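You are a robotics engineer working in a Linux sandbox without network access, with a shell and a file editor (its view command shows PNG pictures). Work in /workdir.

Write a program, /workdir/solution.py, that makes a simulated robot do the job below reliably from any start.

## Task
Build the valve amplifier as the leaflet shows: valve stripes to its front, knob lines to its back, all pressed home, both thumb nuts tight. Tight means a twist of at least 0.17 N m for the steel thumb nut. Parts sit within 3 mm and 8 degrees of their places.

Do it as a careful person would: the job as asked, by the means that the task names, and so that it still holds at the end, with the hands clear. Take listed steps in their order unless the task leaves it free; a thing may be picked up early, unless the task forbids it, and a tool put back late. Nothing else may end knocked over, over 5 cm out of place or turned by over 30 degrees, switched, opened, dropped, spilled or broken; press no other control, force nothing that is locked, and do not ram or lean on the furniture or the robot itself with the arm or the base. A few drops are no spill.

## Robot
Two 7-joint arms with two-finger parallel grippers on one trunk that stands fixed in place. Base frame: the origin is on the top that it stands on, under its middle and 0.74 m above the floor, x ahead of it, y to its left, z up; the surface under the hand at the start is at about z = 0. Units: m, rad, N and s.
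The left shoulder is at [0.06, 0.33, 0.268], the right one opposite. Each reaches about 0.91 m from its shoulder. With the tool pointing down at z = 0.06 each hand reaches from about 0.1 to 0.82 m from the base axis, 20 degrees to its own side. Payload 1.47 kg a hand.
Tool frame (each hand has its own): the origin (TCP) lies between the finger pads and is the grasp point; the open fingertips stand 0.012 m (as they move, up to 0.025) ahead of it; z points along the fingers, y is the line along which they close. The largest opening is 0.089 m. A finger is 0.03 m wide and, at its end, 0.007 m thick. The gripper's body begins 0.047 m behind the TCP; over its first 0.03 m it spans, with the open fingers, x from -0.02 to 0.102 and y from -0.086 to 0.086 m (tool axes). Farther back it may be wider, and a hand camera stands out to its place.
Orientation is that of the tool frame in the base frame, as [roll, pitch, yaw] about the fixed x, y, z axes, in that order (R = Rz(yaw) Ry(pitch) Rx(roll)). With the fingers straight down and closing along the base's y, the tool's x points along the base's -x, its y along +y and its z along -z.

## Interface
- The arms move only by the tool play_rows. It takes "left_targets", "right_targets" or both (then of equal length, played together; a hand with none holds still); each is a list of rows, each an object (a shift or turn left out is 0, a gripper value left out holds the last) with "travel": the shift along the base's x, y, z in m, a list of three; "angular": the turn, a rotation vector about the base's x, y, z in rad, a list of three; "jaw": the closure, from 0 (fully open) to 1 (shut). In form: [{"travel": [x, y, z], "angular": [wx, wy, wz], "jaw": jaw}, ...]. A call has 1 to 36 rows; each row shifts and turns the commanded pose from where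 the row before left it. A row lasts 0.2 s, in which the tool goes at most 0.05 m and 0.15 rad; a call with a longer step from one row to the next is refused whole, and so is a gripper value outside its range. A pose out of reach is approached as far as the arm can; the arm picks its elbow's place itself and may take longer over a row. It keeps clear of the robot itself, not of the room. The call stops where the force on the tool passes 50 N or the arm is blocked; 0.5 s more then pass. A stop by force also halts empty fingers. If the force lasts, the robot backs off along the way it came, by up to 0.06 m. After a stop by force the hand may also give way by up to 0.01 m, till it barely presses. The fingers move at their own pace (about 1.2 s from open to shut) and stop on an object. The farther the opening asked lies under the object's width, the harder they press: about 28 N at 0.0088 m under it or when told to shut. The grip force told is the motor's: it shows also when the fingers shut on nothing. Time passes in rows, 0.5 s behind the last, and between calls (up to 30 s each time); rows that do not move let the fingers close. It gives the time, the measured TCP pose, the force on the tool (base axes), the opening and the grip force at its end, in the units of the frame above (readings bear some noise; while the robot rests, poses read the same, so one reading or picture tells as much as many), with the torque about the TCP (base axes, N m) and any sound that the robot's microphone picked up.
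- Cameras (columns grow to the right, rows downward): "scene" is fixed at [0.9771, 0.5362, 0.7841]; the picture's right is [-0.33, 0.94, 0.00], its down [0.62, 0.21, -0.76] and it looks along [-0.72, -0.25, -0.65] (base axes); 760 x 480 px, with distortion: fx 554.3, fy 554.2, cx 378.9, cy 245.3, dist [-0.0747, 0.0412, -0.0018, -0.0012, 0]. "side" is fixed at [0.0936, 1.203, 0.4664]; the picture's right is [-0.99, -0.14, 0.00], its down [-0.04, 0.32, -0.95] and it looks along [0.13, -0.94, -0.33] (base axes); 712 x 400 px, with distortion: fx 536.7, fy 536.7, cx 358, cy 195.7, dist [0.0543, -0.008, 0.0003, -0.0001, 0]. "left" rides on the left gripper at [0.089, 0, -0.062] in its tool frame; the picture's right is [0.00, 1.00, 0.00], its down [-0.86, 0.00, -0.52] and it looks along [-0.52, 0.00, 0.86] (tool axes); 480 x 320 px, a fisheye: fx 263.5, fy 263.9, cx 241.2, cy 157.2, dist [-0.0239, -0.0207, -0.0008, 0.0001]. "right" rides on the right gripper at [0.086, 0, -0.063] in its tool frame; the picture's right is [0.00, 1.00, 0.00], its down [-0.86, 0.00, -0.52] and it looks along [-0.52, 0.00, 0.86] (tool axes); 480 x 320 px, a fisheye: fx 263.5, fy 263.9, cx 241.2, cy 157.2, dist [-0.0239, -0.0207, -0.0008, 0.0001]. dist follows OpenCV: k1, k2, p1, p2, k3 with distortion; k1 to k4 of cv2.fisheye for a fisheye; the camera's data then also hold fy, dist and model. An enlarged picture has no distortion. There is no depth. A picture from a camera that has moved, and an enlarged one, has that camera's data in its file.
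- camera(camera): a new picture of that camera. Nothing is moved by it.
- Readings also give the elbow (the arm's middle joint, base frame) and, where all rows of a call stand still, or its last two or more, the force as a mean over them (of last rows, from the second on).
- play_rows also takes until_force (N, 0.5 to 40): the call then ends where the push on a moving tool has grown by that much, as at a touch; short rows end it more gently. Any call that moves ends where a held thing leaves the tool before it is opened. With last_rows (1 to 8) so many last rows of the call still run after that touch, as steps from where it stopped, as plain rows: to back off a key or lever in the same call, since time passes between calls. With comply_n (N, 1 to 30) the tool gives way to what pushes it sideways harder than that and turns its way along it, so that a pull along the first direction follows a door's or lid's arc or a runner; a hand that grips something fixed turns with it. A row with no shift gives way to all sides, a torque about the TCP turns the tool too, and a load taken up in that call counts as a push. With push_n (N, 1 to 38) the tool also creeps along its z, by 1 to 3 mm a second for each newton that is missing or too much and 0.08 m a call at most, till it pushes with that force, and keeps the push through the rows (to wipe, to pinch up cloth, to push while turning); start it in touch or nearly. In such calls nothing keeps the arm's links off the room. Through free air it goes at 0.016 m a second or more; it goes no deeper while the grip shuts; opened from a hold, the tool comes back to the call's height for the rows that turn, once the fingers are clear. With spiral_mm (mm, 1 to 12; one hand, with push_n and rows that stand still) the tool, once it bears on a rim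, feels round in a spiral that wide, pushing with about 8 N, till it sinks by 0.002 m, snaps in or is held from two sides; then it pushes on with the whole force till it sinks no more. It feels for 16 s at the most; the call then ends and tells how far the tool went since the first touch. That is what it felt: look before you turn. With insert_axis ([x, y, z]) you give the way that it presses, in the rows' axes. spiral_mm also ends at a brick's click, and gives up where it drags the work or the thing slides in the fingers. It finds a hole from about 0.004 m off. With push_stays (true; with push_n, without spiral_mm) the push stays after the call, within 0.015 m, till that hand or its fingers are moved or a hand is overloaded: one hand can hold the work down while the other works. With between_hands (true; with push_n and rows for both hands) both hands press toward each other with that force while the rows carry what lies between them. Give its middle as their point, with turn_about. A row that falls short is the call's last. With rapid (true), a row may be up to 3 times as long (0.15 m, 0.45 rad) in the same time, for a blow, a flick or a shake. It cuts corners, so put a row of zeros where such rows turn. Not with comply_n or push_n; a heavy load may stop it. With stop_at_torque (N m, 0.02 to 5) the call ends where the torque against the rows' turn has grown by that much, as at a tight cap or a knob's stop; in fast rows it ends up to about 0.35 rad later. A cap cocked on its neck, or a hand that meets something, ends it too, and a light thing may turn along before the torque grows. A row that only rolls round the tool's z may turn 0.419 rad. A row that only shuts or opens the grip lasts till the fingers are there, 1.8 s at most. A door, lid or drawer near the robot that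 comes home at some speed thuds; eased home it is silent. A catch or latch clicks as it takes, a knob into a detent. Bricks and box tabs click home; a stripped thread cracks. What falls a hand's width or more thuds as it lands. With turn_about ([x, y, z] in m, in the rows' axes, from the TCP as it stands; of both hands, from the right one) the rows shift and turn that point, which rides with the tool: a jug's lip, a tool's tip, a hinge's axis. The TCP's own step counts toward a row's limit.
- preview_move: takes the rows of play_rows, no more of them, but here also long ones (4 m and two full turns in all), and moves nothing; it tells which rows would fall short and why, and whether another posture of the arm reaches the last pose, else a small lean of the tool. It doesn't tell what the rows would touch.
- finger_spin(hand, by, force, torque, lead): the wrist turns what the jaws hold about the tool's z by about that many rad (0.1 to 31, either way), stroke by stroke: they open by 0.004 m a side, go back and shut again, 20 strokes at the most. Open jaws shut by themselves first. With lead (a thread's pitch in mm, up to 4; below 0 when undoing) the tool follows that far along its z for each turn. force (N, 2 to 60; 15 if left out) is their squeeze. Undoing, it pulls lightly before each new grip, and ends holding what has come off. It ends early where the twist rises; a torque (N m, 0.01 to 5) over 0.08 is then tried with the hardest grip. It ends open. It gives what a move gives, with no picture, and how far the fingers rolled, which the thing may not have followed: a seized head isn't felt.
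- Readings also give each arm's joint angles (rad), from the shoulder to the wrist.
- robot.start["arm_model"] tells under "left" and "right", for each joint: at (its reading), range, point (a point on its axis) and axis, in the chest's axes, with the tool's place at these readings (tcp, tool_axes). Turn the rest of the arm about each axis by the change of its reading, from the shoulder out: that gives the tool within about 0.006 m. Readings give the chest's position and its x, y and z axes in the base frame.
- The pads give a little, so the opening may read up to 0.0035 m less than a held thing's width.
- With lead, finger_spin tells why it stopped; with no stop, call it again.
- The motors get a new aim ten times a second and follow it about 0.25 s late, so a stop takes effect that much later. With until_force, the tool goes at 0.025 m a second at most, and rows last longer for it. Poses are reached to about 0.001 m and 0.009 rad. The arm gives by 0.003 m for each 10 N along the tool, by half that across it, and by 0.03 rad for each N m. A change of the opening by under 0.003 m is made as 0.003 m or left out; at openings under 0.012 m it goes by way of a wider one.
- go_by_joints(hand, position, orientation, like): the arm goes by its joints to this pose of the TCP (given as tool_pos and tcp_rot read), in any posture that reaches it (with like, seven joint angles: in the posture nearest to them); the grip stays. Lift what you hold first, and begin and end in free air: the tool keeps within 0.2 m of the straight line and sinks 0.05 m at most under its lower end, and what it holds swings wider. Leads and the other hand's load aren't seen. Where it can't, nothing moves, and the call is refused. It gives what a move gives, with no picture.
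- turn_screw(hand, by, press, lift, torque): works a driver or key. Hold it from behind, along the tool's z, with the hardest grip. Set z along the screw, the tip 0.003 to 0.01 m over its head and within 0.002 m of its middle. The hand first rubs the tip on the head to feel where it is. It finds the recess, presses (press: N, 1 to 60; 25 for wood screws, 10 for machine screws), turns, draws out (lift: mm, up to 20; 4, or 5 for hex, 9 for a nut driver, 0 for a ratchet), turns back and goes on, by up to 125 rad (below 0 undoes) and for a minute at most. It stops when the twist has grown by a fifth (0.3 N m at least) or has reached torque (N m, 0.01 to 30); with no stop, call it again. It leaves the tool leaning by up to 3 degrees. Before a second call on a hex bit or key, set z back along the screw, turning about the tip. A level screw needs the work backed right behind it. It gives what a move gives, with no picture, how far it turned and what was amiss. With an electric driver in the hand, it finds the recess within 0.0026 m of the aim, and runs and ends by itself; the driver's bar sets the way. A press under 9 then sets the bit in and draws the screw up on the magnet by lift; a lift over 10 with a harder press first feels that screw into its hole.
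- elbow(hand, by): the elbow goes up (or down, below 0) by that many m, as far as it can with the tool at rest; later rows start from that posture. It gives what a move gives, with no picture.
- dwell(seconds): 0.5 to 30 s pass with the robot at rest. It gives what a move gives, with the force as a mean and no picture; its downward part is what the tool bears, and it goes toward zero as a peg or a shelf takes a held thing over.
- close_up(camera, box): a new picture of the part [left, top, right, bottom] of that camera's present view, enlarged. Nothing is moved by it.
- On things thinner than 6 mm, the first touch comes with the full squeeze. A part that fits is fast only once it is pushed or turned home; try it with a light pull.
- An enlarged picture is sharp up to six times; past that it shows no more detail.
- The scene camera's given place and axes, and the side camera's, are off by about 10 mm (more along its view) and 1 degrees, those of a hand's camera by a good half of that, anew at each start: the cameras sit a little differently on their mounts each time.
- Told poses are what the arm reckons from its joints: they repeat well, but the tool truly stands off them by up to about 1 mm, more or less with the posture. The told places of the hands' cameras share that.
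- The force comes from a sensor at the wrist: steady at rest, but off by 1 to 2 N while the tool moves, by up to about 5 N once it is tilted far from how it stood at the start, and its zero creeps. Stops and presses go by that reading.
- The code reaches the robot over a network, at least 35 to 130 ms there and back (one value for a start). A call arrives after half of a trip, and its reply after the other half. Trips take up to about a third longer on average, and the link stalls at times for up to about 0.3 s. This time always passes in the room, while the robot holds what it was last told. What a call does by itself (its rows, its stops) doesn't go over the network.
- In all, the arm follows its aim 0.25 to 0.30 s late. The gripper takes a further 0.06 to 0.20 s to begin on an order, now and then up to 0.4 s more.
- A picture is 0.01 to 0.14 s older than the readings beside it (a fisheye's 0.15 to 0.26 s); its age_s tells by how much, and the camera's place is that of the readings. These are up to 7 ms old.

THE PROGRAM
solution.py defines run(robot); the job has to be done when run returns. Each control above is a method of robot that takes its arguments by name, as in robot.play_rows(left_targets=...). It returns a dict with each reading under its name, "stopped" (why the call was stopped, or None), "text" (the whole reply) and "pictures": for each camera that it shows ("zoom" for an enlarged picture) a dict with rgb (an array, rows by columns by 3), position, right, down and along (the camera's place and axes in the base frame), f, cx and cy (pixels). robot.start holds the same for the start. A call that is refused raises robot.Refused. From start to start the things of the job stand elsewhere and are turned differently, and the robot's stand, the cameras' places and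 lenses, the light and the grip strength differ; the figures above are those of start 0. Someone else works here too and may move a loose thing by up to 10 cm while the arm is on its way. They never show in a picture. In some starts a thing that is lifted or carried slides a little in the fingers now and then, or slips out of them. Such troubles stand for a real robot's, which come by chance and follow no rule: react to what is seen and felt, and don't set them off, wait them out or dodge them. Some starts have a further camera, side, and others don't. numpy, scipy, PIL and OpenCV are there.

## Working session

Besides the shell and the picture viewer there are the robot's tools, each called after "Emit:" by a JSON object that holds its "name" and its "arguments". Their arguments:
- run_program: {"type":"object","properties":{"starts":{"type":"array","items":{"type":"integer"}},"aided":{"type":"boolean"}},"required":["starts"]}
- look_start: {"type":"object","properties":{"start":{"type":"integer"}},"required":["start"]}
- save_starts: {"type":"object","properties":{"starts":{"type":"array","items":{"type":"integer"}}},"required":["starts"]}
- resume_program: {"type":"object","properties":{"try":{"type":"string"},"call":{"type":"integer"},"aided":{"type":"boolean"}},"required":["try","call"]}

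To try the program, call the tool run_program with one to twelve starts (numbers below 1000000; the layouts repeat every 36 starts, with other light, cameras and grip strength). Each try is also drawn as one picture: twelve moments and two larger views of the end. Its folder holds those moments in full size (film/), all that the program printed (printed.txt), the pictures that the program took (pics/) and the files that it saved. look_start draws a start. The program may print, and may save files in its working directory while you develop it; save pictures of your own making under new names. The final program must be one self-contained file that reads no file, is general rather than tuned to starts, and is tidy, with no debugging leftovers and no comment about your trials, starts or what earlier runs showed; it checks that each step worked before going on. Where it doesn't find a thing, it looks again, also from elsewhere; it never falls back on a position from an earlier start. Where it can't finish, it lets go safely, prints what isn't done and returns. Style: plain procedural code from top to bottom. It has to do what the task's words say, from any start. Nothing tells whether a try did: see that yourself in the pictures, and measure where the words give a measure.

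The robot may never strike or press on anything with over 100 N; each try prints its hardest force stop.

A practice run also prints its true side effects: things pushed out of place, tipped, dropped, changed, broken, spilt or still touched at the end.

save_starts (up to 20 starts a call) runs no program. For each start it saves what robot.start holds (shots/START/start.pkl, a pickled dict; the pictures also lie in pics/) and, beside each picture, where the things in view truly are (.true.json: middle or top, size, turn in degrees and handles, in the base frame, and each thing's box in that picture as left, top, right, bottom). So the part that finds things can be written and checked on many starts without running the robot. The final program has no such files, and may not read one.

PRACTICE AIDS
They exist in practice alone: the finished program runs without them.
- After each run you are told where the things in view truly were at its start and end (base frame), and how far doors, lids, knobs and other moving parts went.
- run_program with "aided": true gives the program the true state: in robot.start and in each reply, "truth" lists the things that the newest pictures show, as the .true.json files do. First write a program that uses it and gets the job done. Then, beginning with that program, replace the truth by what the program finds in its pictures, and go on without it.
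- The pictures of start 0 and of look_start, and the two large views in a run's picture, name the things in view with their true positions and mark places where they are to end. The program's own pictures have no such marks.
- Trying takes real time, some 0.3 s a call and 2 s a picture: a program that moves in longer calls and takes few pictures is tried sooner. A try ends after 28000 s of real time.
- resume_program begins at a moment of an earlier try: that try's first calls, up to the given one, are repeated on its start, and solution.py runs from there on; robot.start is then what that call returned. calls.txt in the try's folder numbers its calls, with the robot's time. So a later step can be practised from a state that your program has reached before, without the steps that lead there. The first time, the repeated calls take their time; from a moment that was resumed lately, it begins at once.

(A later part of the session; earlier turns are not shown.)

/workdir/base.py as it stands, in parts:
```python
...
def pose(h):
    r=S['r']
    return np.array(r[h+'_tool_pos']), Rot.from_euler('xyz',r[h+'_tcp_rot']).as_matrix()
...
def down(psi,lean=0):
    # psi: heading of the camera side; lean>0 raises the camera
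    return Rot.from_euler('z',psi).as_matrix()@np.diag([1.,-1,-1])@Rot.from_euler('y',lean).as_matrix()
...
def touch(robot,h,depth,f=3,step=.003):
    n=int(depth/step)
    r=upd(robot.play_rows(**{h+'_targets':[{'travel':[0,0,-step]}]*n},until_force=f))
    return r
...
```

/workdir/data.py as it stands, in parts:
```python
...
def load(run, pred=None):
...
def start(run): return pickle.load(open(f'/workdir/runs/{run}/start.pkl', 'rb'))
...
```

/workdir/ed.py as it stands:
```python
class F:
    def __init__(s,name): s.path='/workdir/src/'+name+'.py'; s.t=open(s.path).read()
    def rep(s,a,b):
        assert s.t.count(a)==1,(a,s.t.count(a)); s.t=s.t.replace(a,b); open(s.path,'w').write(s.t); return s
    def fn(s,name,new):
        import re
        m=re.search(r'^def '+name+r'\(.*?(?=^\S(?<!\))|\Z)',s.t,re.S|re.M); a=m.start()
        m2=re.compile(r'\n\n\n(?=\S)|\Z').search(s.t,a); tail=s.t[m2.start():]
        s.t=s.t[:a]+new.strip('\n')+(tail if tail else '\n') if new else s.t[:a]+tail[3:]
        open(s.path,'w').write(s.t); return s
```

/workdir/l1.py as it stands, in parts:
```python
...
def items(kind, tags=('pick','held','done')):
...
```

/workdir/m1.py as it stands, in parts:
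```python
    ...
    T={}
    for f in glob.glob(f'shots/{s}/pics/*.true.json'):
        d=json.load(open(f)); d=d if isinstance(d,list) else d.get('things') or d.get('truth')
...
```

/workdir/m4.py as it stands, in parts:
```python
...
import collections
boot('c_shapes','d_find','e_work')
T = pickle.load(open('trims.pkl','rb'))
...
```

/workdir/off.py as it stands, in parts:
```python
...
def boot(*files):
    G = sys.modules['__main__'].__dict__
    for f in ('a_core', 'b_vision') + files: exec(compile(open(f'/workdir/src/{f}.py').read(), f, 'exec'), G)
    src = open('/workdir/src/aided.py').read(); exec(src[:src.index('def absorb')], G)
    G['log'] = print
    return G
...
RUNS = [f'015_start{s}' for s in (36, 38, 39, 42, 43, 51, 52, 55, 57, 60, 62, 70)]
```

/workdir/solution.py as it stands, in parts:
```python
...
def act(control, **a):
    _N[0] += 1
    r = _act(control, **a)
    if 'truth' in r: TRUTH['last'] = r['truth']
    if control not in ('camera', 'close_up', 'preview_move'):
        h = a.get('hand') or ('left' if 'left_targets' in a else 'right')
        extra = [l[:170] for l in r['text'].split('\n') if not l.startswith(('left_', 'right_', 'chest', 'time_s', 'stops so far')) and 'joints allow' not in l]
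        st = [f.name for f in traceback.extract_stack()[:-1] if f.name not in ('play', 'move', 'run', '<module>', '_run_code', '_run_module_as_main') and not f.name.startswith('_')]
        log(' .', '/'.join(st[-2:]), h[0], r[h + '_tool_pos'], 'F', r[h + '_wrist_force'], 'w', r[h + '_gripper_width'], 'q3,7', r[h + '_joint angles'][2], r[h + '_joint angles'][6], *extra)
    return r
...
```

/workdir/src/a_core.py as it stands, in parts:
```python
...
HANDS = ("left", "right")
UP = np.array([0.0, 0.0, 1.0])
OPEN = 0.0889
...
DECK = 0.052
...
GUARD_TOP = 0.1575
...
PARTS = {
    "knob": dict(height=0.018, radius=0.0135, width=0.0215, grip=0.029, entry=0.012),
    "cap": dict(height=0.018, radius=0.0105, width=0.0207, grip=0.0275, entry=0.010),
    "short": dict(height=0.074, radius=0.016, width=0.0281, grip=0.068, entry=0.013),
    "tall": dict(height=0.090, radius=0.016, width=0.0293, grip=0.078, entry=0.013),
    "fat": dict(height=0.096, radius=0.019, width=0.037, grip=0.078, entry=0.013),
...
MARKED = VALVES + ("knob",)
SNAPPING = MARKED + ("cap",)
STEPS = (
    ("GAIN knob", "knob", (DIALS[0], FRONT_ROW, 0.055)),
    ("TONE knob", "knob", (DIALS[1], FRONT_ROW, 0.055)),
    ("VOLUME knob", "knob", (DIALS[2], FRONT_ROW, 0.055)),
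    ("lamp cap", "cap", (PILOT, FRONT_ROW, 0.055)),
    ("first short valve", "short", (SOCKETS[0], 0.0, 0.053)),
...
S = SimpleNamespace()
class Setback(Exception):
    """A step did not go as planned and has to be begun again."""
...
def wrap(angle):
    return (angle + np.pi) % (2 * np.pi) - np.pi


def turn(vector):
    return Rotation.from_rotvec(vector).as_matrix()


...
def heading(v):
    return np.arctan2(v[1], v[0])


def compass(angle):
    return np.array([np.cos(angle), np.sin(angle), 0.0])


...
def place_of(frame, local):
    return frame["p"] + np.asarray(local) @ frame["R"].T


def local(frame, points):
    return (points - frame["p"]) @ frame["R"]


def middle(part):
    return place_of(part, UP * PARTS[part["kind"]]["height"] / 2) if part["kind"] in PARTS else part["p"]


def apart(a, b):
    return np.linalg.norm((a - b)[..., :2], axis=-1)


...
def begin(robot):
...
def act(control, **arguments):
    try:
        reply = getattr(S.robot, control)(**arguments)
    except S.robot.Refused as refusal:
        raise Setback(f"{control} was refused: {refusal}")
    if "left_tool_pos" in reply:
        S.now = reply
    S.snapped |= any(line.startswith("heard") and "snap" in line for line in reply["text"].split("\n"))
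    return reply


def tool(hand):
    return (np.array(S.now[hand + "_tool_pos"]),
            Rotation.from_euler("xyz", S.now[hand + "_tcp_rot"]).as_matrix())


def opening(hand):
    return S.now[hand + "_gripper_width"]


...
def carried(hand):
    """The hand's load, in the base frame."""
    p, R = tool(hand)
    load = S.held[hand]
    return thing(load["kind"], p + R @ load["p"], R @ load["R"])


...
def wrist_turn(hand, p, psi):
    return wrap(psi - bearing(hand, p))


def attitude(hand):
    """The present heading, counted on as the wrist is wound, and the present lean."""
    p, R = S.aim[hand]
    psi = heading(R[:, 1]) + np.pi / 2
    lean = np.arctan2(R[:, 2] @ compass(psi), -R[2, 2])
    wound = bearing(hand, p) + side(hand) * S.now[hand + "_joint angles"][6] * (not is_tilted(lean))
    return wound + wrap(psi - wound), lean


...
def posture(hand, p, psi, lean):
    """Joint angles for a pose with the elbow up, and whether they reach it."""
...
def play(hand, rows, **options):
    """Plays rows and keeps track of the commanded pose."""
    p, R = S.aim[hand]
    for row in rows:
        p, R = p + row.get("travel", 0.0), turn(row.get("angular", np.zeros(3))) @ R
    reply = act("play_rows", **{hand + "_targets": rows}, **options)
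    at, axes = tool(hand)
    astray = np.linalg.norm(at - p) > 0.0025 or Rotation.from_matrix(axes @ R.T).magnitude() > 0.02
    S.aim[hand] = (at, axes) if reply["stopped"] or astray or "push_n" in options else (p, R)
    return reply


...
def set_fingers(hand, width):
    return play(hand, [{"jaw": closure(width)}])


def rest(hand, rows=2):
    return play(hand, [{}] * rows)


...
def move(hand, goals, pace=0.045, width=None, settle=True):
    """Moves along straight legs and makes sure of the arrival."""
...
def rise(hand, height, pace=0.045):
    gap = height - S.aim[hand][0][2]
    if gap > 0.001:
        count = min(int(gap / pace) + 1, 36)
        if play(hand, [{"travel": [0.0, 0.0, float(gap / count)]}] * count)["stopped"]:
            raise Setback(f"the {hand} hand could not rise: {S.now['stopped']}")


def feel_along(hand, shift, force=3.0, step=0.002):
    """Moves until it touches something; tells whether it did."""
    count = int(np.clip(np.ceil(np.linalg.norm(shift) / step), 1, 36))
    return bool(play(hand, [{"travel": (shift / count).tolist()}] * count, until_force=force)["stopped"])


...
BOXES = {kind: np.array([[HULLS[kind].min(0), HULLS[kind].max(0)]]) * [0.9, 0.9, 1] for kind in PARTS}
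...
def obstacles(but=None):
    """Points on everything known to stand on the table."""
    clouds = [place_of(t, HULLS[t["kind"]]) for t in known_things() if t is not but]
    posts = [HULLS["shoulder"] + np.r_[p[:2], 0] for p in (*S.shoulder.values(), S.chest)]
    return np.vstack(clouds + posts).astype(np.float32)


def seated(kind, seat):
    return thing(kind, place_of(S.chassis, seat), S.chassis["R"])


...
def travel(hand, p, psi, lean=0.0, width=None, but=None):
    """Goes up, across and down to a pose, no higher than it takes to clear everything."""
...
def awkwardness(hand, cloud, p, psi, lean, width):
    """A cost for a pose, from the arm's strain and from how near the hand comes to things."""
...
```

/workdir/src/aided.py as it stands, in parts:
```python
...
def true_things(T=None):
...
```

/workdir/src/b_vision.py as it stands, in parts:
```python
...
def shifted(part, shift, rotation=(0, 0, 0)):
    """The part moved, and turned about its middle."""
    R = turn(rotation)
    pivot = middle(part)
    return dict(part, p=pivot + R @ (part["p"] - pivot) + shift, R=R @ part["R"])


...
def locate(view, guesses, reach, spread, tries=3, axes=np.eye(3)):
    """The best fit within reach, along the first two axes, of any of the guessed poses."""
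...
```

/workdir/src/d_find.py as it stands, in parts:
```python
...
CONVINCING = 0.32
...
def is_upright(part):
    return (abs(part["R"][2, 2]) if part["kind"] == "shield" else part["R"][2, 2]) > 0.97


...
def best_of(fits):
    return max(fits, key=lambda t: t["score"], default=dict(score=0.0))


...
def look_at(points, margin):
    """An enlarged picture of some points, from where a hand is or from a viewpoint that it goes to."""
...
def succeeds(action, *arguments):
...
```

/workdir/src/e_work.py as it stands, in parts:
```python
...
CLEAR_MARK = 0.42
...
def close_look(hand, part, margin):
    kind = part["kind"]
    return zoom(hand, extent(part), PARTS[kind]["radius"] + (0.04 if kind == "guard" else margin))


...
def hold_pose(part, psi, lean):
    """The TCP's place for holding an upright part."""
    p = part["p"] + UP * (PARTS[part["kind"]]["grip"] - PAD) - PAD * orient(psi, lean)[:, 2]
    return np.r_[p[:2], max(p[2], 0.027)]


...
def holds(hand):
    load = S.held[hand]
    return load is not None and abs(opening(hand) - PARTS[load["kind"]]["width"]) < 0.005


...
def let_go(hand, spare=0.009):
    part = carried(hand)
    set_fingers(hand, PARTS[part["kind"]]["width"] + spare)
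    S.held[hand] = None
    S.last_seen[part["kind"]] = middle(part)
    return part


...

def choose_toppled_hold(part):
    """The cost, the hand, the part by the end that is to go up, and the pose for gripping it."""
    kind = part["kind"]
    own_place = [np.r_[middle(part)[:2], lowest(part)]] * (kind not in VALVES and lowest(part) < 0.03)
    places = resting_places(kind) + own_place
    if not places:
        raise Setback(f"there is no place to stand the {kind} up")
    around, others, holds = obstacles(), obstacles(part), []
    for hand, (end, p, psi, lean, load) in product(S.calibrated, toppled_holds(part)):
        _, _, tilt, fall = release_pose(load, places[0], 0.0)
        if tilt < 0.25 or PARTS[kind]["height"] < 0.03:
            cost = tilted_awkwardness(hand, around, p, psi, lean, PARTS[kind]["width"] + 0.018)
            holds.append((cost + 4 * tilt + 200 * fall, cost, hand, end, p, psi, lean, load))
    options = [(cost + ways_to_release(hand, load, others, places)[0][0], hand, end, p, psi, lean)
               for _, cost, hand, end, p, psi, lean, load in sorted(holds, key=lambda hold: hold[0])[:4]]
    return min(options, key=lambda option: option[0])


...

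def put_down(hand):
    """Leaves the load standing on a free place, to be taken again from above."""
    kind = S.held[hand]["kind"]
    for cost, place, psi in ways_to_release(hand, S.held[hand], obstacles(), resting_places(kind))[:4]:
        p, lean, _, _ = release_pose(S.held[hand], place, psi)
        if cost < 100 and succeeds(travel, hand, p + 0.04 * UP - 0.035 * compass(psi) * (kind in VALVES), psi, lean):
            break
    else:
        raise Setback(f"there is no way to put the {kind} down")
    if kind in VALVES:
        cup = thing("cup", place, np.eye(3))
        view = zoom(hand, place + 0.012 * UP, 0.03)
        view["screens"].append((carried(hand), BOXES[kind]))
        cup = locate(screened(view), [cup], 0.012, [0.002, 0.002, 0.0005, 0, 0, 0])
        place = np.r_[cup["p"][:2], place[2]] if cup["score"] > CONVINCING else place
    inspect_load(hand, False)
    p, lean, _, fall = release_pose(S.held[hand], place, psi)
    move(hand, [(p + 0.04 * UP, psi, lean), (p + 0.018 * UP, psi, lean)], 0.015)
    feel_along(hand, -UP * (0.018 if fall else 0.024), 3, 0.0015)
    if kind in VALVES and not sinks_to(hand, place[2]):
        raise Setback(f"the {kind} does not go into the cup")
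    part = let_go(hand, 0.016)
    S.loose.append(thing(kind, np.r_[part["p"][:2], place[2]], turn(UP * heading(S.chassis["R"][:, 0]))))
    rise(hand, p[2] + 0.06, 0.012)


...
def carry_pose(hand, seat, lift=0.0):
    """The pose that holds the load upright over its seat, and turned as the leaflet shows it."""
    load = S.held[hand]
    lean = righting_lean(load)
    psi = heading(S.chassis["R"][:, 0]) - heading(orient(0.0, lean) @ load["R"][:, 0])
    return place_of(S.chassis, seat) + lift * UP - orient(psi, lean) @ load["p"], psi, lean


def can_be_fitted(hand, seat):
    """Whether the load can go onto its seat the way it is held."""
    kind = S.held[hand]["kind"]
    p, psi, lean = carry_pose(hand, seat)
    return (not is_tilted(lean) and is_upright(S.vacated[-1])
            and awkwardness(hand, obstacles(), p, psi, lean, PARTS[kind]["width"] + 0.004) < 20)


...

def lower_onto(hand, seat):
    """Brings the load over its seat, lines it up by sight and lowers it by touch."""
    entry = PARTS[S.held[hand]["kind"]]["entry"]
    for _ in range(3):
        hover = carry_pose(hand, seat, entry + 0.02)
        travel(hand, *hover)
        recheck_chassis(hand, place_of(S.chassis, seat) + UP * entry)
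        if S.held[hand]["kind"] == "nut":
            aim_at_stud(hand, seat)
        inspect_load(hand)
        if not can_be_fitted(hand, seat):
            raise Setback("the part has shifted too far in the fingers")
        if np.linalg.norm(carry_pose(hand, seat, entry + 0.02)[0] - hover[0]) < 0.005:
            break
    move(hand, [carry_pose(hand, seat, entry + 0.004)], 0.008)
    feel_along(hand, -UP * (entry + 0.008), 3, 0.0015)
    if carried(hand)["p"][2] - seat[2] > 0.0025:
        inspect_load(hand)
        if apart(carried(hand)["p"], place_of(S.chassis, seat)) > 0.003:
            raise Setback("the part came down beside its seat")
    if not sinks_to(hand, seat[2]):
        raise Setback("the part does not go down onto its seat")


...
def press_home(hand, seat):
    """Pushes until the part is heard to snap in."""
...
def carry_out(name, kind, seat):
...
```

```bash
cd /workdir; python3 - <<'E'
from ed import F
e=F('e_work')
e.rep('''        tilt = 0.005 if PARTS[kind]["height"] < 0.03 else 0.015
        seen = track(view, expected, [0.001, 0.0002, 0.0002, 0.002, 0.002, tilt], 0.02, swung, R.T[[0, 2, 1]])
''','''        slide, tilt = {"guard": (0.002, 0.015)}.get(kind, (0.0002, 0.15 * PARTS[kind]["height"] + 0.003))
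        seen = track(view, expected, [0.001 + slide, slide, 0.0002, 0.002, 0.002, tilt], 0.02, swung, R.T[[0, 2, 1]])
''')
e.fn('recheck_chassis','''
def recheck_chassis(hand, spot):
    """The chassis as a picture of the part of it round a spot shows it."""
    view = screened(zoom(hand, spot, 0.055))
    if S.held[hand]:
        view["screens"].append((carried(hand), BOXES[S.held[hand]["kind"]]))
    seen = track(view, S.chassis, [0.0005, 0.0005, 0, 0, 0, 0.002], 0.006)
    return seen if seen["score"] > CONVINCING else None


def refind_chassis():
    view = look_at(place_of(S.chassis, [[-0.16, 0, DECK], [0.16, 0, DECK]]), 0.08)
    guesses = [shifted(S.chassis, 0, UP * yaw) for yaw in np.arange(-0.5, 0.51, 0.05)]
    spread = [0.003, 0.003, 0, 0, 0, 0.02]
    seen = best_of([track(screened(view), S.chassis, spread, 0.02), locate(view, guesses, 0.1, spread, 8)])
    if seen["score"] < CONVINCING - 0.04:
        raise Setback("the chassis does not show")
    S.chassis = seen
''')
e.fn('sinks_to','''
def is_down(hand, level):
    """Whether the load's foot is at this level rather than on the rim over it."""
    return abs(carried(hand)["p"][2] - level) < 0.4 * min(PARTS[S.held[hand]["kind"]]["entry"], 0.013)


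def sinks_to(hand, level):
    """Eases the load from a rim down to a level, feeling for the hole if need be."""
    for _ in range(3):
        height = carried(hand)["p"][2] - level
        if height > 0.002:
            feel_along(hand, -UP * (height + 0.006), 9, max(0.001, height / 20))
        if is_down(hand, level) or height < 0 or not holds(hand):
            break
        play(hand, [{}] * 8, push_n=8, spiral_mm=4, insert_axis=[0, 0, -1])
    return is_down(hand, level) and holds(hand)
''')
e.fn('lower_onto','''
def lower_onto(hand, seat):
    """Brings the load over its seat, lines it up by sight and lowers it by touch."""
    kind = S.held[hand]["kind"]
    entry = PARTS[kind]["entry"]
    for _ in range(4):
        hover = carry_pose(hand, seat, entry + 0.02)
        travel(hand, *hover)
        inspect_load(hand)
        if not can_be_fitted(hand, seat):
            raise Setback("the part has shifted too far in the fingers")
        chassis = recheck_chassis(hand, place_of(S.chassis, seat) + UP * entry)
        if chassis is None:
            refind_chassis()
            continue
        S.chassis = chassis if kind != "guard" else S.chassis
        if kind == "nut":
            aim_at_stud(hand, seat)
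        if np.linalg.norm(carry_pose(hand, seat, entry + 0.02)[0] - hover[0]) < 0.005:
            break
    else:
        raise Setback("the part cannot be lined up with its seat")
    move(hand, [carry_pose(hand, seat, entry + 0.004)], 0.008)
    touched = feel_along(hand, -UP * (entry + 0.012), 3, 0.0015)
    if not is_down(hand, seat[2]):
        inspect_load(hand)
    beside = apart(carried(hand)["p"], place_of(S.chassis, seat)) > 0.003
    if beside or not touched or not sinks_to(hand, seat[2]):
        raise Setback("the part does not go down onto its seat")
''')
e.fn('tighten','''
def tighten(hand, seat):
    """Spins the nut down until the wrist feels the twist, and sees that it has come down."""
    let_go(hand)
    centre, home = place_of(S.chassis, seat), (*seat[:2], GUARD_TOP + 0.0005)
    for strokes_done in range(7):
        move(hand, [(np.r_[centre[:2], 0.196], attitude(hand)[0], 0.0)], 0.008)
        reply = act("finger_spin", hand=hand, by=31, force=15, torque=0.25, lead=1.0)
        S.aim[hand] = tool(hand)
        if reply["stopped"] or strokes_done > 2:
            nut = inspect_seat(hand, "nut", home)
            if nut["score"] < CONVINCING:
                raise Setback("the nut is not on its stud")
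            if "torque" in (reply["stopped"] or "") and nut["p"][2] < home[2] + 0.004:
                return
    S.loose.append(nut)
    raise Setback("the nut does not come tight")
''')
e.fn('inspect_seat','''
def inspect_seat(hand, kind, seat):
    """The part as it shows on its seat once the hand is off it."""
    rise(hand, seat[2] + PARTS[kind]["height"] + 0.05, 0.02)
    rest(hand)
    if kind in SNAPPING:
        S.chassis = recheck_chassis(hand, place_of(S.chassis, seat)) or S.chassis
    goal = seated(kind, seat)
    view = screened(close_look(hand, goal, 0.02), S.chassis)
    seen = track(view, goal, [0.001, 0.001, 0.002, 0.02, 0.02, 0.01], 0.006)
    marked, contrast = read_mark(view, seen, 0.6) if kind in MARKED else (seen, 0.0)
    return marked if contrast > CLEAR_MARK else seen


def correct_mark(hand, kind, seat):
    """Checks the line or stripe of a part that is home, and turns the part if that is off."""
    for _ in range(3):
        skew = wrap(heading(inspect_seat(hand, kind, seat)["R"][:, 0]) - heading(S.chassis["R"][:, 0]))
        if abs(skew) < 0.1:
            return
        psi, lean = attitude(hand)
        feel_along(hand, hold_pose(seated(kind, seat), psi, lean) - S.aim[hand][0], 5, 0.004)
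        set_fingers(hand, 0.0)
        play(hand, [{"angular": [0.0, 0.0, -skew / 8]}] * 8, stop_at_torque=0.3)
        set_fingers(hand, PARTS[kind]["width"] + 0.009)
    print(f"The mark on the {kind} may be askew.")
''')
e.fn('fit_load','''
def fit_load(hand, seat):
    """Puts the load in its place, makes it fast and checks the result."""
    kind = S.held[hand]["kind"]
    S.snapped = False
    try:
        lower_onto(hand, seat)
        if kind in SNAPPING:
            press_home(hand, seat)
    except Setback:
        if not (S.snapped and kind in SNAPPING):
            raise
    if kind == "nut":
        return tighten(hand, seat)
    if S.held[hand]:
        let_go(hand)
    if kind in MARKED:
        return succeeds(correct_mark, hand, kind, seat)
    seen = inspect_seat(hand, kind, seat)
    if kind in SNAPPING:
        return
    if seen["score"] < CONVINCING:
        raise Setback(f"the {kind} does not show on its seat")
    ends = [[-0.145, 0, 0], [0.145, 0, 0]] if kind == "guard" else [[0, 0, 0]]
    if abs(place_of(seen, ends)[:, 2] - seat[2]).max() > 0.005:
        S.loose.append(seen)
        raise Setback(f"the {kind} is not down on its seat")
''')
e.fn('work_loose','''
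def work_loose(hand, p, unloaded):
    feel_along(hand, p - S.aim[hand][0], 6)
    let_go(hand)
    raise Setback("something came up with it")
''')
E
cat > src/dev.py <<'E'


# ======== development wrapper ========
import pickle, sys, time, traceback, builtins, re
_LOG = open('log.txt', 'w')
_PICS = open('pics.pkl', 'wb')
_N = [0]
TRUTH = {}
NAMES = {'cream knob': 'knob', 'red lamp cap': 'cap', 'short valve': 'short', 'tall valve': 'tall', 'fat valve': 'fat', 'valve shield': 'shield', 'valve guard': 'guard', 'steel thumb nut': 'nut', 'amplifier chassis': 'chassis'}
def _true(kind, p):
    out = []
    for t in TRUTH.get('last') or []:
        if NAMES.get(t['name']) == kind:
            c = np.array(t['centre']); out.append((np.linalg.norm(c - p), c, t['yaw'], t['tilt']))
    return min(out, key=lambda a: a[0]) if out else None
def _desc(t):
    if not t or 'kind' not in t: return 'nothing'
    m = middle(t); tilt = np.degrees(np.arccos(np.clip(t['R'][2, 2], -1, 1))); yaw = np.degrees(heading(t['R'][:, 0]))
    s = f"{t['kind']} sc {t.get('score', 0):.2f} at {m.round(4).tolist()} yaw {yaw:.0f} tilt {tilt:.0f}"
    tr = _true(t['kind'], m)
    if tr:
        e = (m - tr[1]) * 1000 * ([1, 1, 0] if t['kind'] == 'chassis' else 1)
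        s += f" ERR {e.round(1).tolist()} yaw {np.degrees(wrap(np.radians(yaw - tr[2]))):.1f} truetilt {tr[3]}"
    return s
def log(*a):
    builtins.print(f"[{S.now['time_s']:.0f}s c{_N[0]}]", *[np.round(x, 4).tolist() if isinstance(x, (np.ndarray, np.floating, float)) else x for x in a], file=_LOG, flush=True)
def print(*a):
    log('PRINT', *a); builtins.print(f"{S.now['time_s']:.0f}s", *[str(x)[:130] for x in a])
def _stack(skip):
    return [f.name for f in traceback.extract_stack()[:-2] if f.name not in skip + ('run', 'carry_out', 'succeeds', '<module>', '<listcomp>', 'wrapped') and not f.name.startswith('_')]
_act, _snapshot, _run = act, snapshot, run
def act(control, **a):
    if control == 'finger_spin' and NOSPIN: return dict(stopped='torque')
    _N[0] += 1
    r = _act(control, **a)
    if 'truth' in r: TRUTH['last'] = r['truth']
    if control not in ('camera', 'close_up', 'preview_move'):
        h = a.get('hand') or ('left' if 'left_targets' in a else 'right')
        extra = ' '.join(l for l in r['text'].split('\n') if not l.startswith(('left_', 'right_', 'chest', 'time_s', 'stops so far')) and 'joints allow' not in l)
        extra = re.sub(r'the commanded pose.*|stopped in row \d+ \(\w+ hand\):', '', extra).replace('the force on the tool changed by as much as was asked', 'TOUCH').replace('tool went since the first touch', 'went')
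        log(' .', '/'.join(_stack(('play', 'move'))[-2:]), h[0], r[h + '_tool_pos'], 'F', r[h + '_wrist_force'], 'w', r[h + '_gripper_width'], 'q3,7', r[h + '_joint angles'][2], r[h + '_joint angles'][6], extra[:230])
    return r
def snapshot(hand, box=None):
    v = _snapshot(hand, box)
    d = dict(v, cache={}, rgb=cv2.imencode('.png', v['rgb'])[1], truth=TRUTH.get('last'), stack=_stack(('zoom', 'close_look')), call=_N[0], time=S.now['time_s'], opening=opening(hand),
             state=dict(trim=dict(S.trim), chassis=S.chassis, leaflet=S.leaflet, loose=S.loose, fitted=S.fitted, held=S.held, vacated=S.vacated, calibrated=S.calibrated))
    pickle.dump(d, _PICS); _PICS.flush()
    return v
def _wrap(name, after):
    f = globals()[name]
    def wrapped(*a, **k):
        r = f(*a, **k); after(r, *a); return r
    globals()[name] = wrapped
_wrap('confirmed', lambda r, g: log('CONFIRMED', _desc(r), 'guess %.2f' % g['score']))
_wrap('calibrate', lambda r, h: log('CALIB', h, S.trim[h] * 1000, _desc(S.chassis)))
_wrap('recognise', lambda r, v, g: log('RECOGNISE', g['kind'], 'T' * g['toppled'], '%.2f' % g['score'], middle(g).round(3), '->', _desc(r)))
_wrap('survey', lambda r: log('STOCK', sorted(t['kind'] + '(T)' * (not is_upright(t)) for t in S.loose), 'leaflet', S.leaflet and S.leaflet['p'], 'cpu', time.process_time()))
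_wrap('examine', lambda r, h, p: log('EXAMINE', _desc(p)))
_wrap('read_mark', lambda r, *a: log('  mark %.2f yaw %.1f' % (r[1], np.degrees(heading(r[0]['R'][:, 0])))))
_wrap('choose_grasp', lambda r, p, s: log('  grasp', r[0], r[1], np.degrees(r[2:4]).round(), r[4]))
_wrap('choose_toppled_hold', lambda r, p: log('  HOLD', r[0], r[1], r[3], np.degrees(r[4:]).round()))
_wrap('inspect_load', lambda r, h, *a: log('LOAD', _desc(carried(h)), 'in tool', S.held[h]['p'] * 1000))
_wrap('recheck_chassis', lambda r, *a: log('CHASSIS', _desc(r)))
_wrap('inspect_seat', lambda r, h, k, s: log('SEAT', _desc(r), 'MISS', (local(seated(k, s), r['p']) * 1000).round(1), 'skew %.1f' % np.degrees(wrap(heading(r['R'][:, 0]) - heading(S.chassis['R'][:, 0])))))
_wrap('carry_out', lambda r, n, k, s: log('DONE', n, 'snap' * S.snapped))
def run(robot):
    t0 = time.time()
    pickle.dump({k: v for k, v in robot.start.items()}, open('start.pkl', 'wb'))
    try:
        _run(robot)
    finally:
        log('END cpu', time.process_time(), 'real', time.time() - t0)
NOSPIN = False
E
cat > build.sh <<'E'
#!/bin/sh
cd /workdir; cat src/a_core.py src/b_vision.py src/c_shapes.py src/d_find.py src/e_work.py "$@" > solution.py
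E
chmod +x build.sh
cat > mock.py <<'E'
"""kinematic mock with truth perception: exercises the flow's logic and the planners"""
from off import *
import json
boot('c_shapes','d_find','e_work')
def layout(s):
    T={}
    for f in glob.glob(f'shots/{s}/pics/*.true.json'):
        d=json.load(open(f)); d=d if isinstance(d,list) else d.get('things') or d.get('truth')
        for t in true_things(d): T[t['kind'],tuple(t['p'].round(2))]=t
    return list(T.values())
class Mock(Fake):
    def __init__(s): s.start=start(RUNS[0]); s.now=dict(s.start); s.t=0
    def put(s,h,p,R):
        s.now=dict(s.now,text='heard: snap' if s.snap else '',stopped=s.stop); s.now[h+'_tool_pos']=list(p); s.now[h+'_tcp_rot']=Rotation.from_matrix(R).as_euler('xyz')
        psi=heading(R[:,1])+np.pi/2; lean=np.arctan2(R[:,2]@compass(psi),-R[2,2]); q,ok=posture(h,p,psi,lean); s.now[h+'_joint angles']=list(q)
        if not ok: print('   IK fail',h,p.round(3),round(psi,2),round(lean,2))
        return s.now
    def go_by_joints(s,hand,position,orientation,like): s.snap=s.stop=None; s.t+=4; return s.put(hand,np.array(position),Rotation.from_euler('xyz',orientation).as_matrix())
    def finger_spin(s,**k): return dict(stopped='torque',text='')
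    def play_rows(s,**k):
        h='left' if 'left_targets' in k else 'right'; p,R=S.aim[h]; s.snap='push_n' in k; s.stop=None; rows=k[h+'_targets']; s.t+=.5+.2*len(rows); assert 1<=len(rows)<=36; json.dumps(k)
        for r in rows:
            assert np.linalg.norm(r.get('travel',0))<=.05 and np.linalg.norm(r.get('angular',0))<=.15
            p,R=p+r.get('travel',0.),turn(r.get('angular',np.zeros(3)))@R
            if 'jaw' in r: s.now[h+'_gripper_width']=(1-r['jaw'])*OPEN if r['jaw']<1 else PARTS[s.kind]['width'] if s.kind else 0
        if 'until_force' in k and S.held[h]: p=p+UP*(.008 if s.caller()=='lower_onto' else .006); s.stop='touch'
        return s.put(h,p,R)
    def caller(s):
        import traceback; return traceback.extract_stack()[-6].name
def zoom(*a): return dict(screens=[],at=np.array([0,0,1.]))
screened=lambda v,*a:v
def examine(h,p): S.robot.kind=p['kind']
read_mark=lambda v,p,*a:(p,1.)
inspect_load=lambda *a:1.
recheck_chassis=lambda *a:S.chassis
aim_at_stud=lambda *a:None
track=locate=lambda v,p,*a:dict(p[0] if isinstance(p,list) else p,score=1.)
def search_for(k): print('search',k)
def say(name,fmt):
    f=globals()[name]
    def w(*a):
        t=time.time(); r=f(*a); fmt(r,time.time()-t,*a); return r
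    globals()[name]=w
def setup(s):
    R=Mock(); R.kind=None; begin(R); T=layout(s)
    S.chassis=[t for t in T if t['kind']=='chassis'][0]; S.leaflet=([t for t in T if t['kind']=='leaflet']+[None])[0]; S.loose=[t for t in T if t['kind'] in PARTS]
    S.calibrated=[h for h in HANDS if apart(S.chassis['p'],S.shoulder[h])<.53]; return R
if __name__=='__main__':
  say('take',lambda r,t,h,part,p,psi,lean:print(f"{h[0]}:{part['kind']} {np.degrees(wrist_turn(h,p,psi)):.0f}/{lean:.2f}",end=' '))
  say('lower_onto',lambda r,t,h,seat:print(f"-> {np.degrees(wrist_turn(h,S.aim[h][0],attitude(h)[0])):.0f} c{awkwardness(h,obstacles(),S.aim[h][0],*attitude(h),opening(h)+.008):.1f} |",end=' '))
  say('choose_toppled_hold',lambda r,t,p:print(f"\n  HOLD {r[0]:.1f} {t:.1f}s",end=' '))
  say('put_down',lambda r,t,h:print(f"PUT {S.loose[-1]['p'].round(2)} {np.degrees(wrist_turn(h,S.aim[h][0],attitude(h)[0])):.0f}/{attitude(h)[1]:.2f} {t:.1f}s"))
  for s in map(int,sys.argv[1:]):
    R=setup(s); t0=time.time(); print('==',s)
    try:
        for step in STEPS: carry_out(*step); S.fitted.append(step)
    except Setback as e: print('STOP',e)
    print('\n cpu %.0f sim %.0f'%(time.time()-t0,R.t))
E
python3 mock.py 26 5
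```

```text
== 26
l:knob 113/-0.24    IK fail left [0.203 0.322 0.083] 0.35 -0.24
-> 23 c3.1 |    IK fail left [0.203 0.322 0.083] 0.35 -0.24
   IK fail left [0.203 0.322 0.083] 0.35 -0.24
l:knob -15/-0.24 -> -6 c2.3 | l:knob 37/-0.12 -> 29 c1.9 | l:cap -131/0.00 -> -136 c1.8 |    IK fail left [0.215 0.455 0.078] 2.36 -0.0
   IK fail left [0.215 0.455 0.078] 2.36 -0.0
   IK fail left [0.215 0.455 0.1  ] 2.36 -0.0
l:short 96/0.00 -> 113 c1.5 | l:short 17/0.00 -> 107 c0.1 | l:shield 78/0.00 -> 83 c2.0 | l:shield 73/0.00 -> 77 c1.8 | l:tall 65/0.00 -> 140 c0.0 | l:tall 66/0.00 -> 150 c0.4 | l:fat 106/0.00 -> 147 c0.2 | l:guard -119/0.00 -> -60 c0.0 | l:nut 84/0.00 -> 81 c2.5 | l:nut -42/0.00 -> -38 c2.3 | 
 cpu 8 sim 363
== 5
r:knob -89/0.00 -> -92 c1.4 |    IK fail right [ 0.278 -0.293  0.038] 1.15 0.0
   IK fail right [ 0.278 -0.293  0.038] 1.15 0.0
r:knob 56/0.00 -> -7 c1.4 |    IK fail right [ 0.283 -0.344  0.038] 1.64 -0.0
   IK fail right [ 0.283 -0.344  0.038] 1.64 -0.0
r:knob 98/0.00 -> 119 c1.4 | r:cap 133/0.00 -> 131 c1.8 | l:short -25/0.00 -> -21 c0.2 | l:short -145/0.00 -> -58 c0.0 | l:shield -53/0.00 -> -51 c1.8 | Traceback (most recent call last):
  File "/workdir/mock.py", line 56, in <module>
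    for step in STEPS: carry_out(*step); S.fitted.append(step)
                       ~~~~~~~~~^^^^^^^
  File "e_work", line 521, in carry_out
  File "e_work", line 247, in pick_toppled
  File "/workdir/mock.py", line 42, in w
    t=time.time(); r=f(*a); fmt(r,time.time()-t,*a); return r
                     ~^^^^
  File "e_work", line 228, in choose_toppled_hold
TypeError: can't multiply sequence by non-int of type 'numpy.bool'
```

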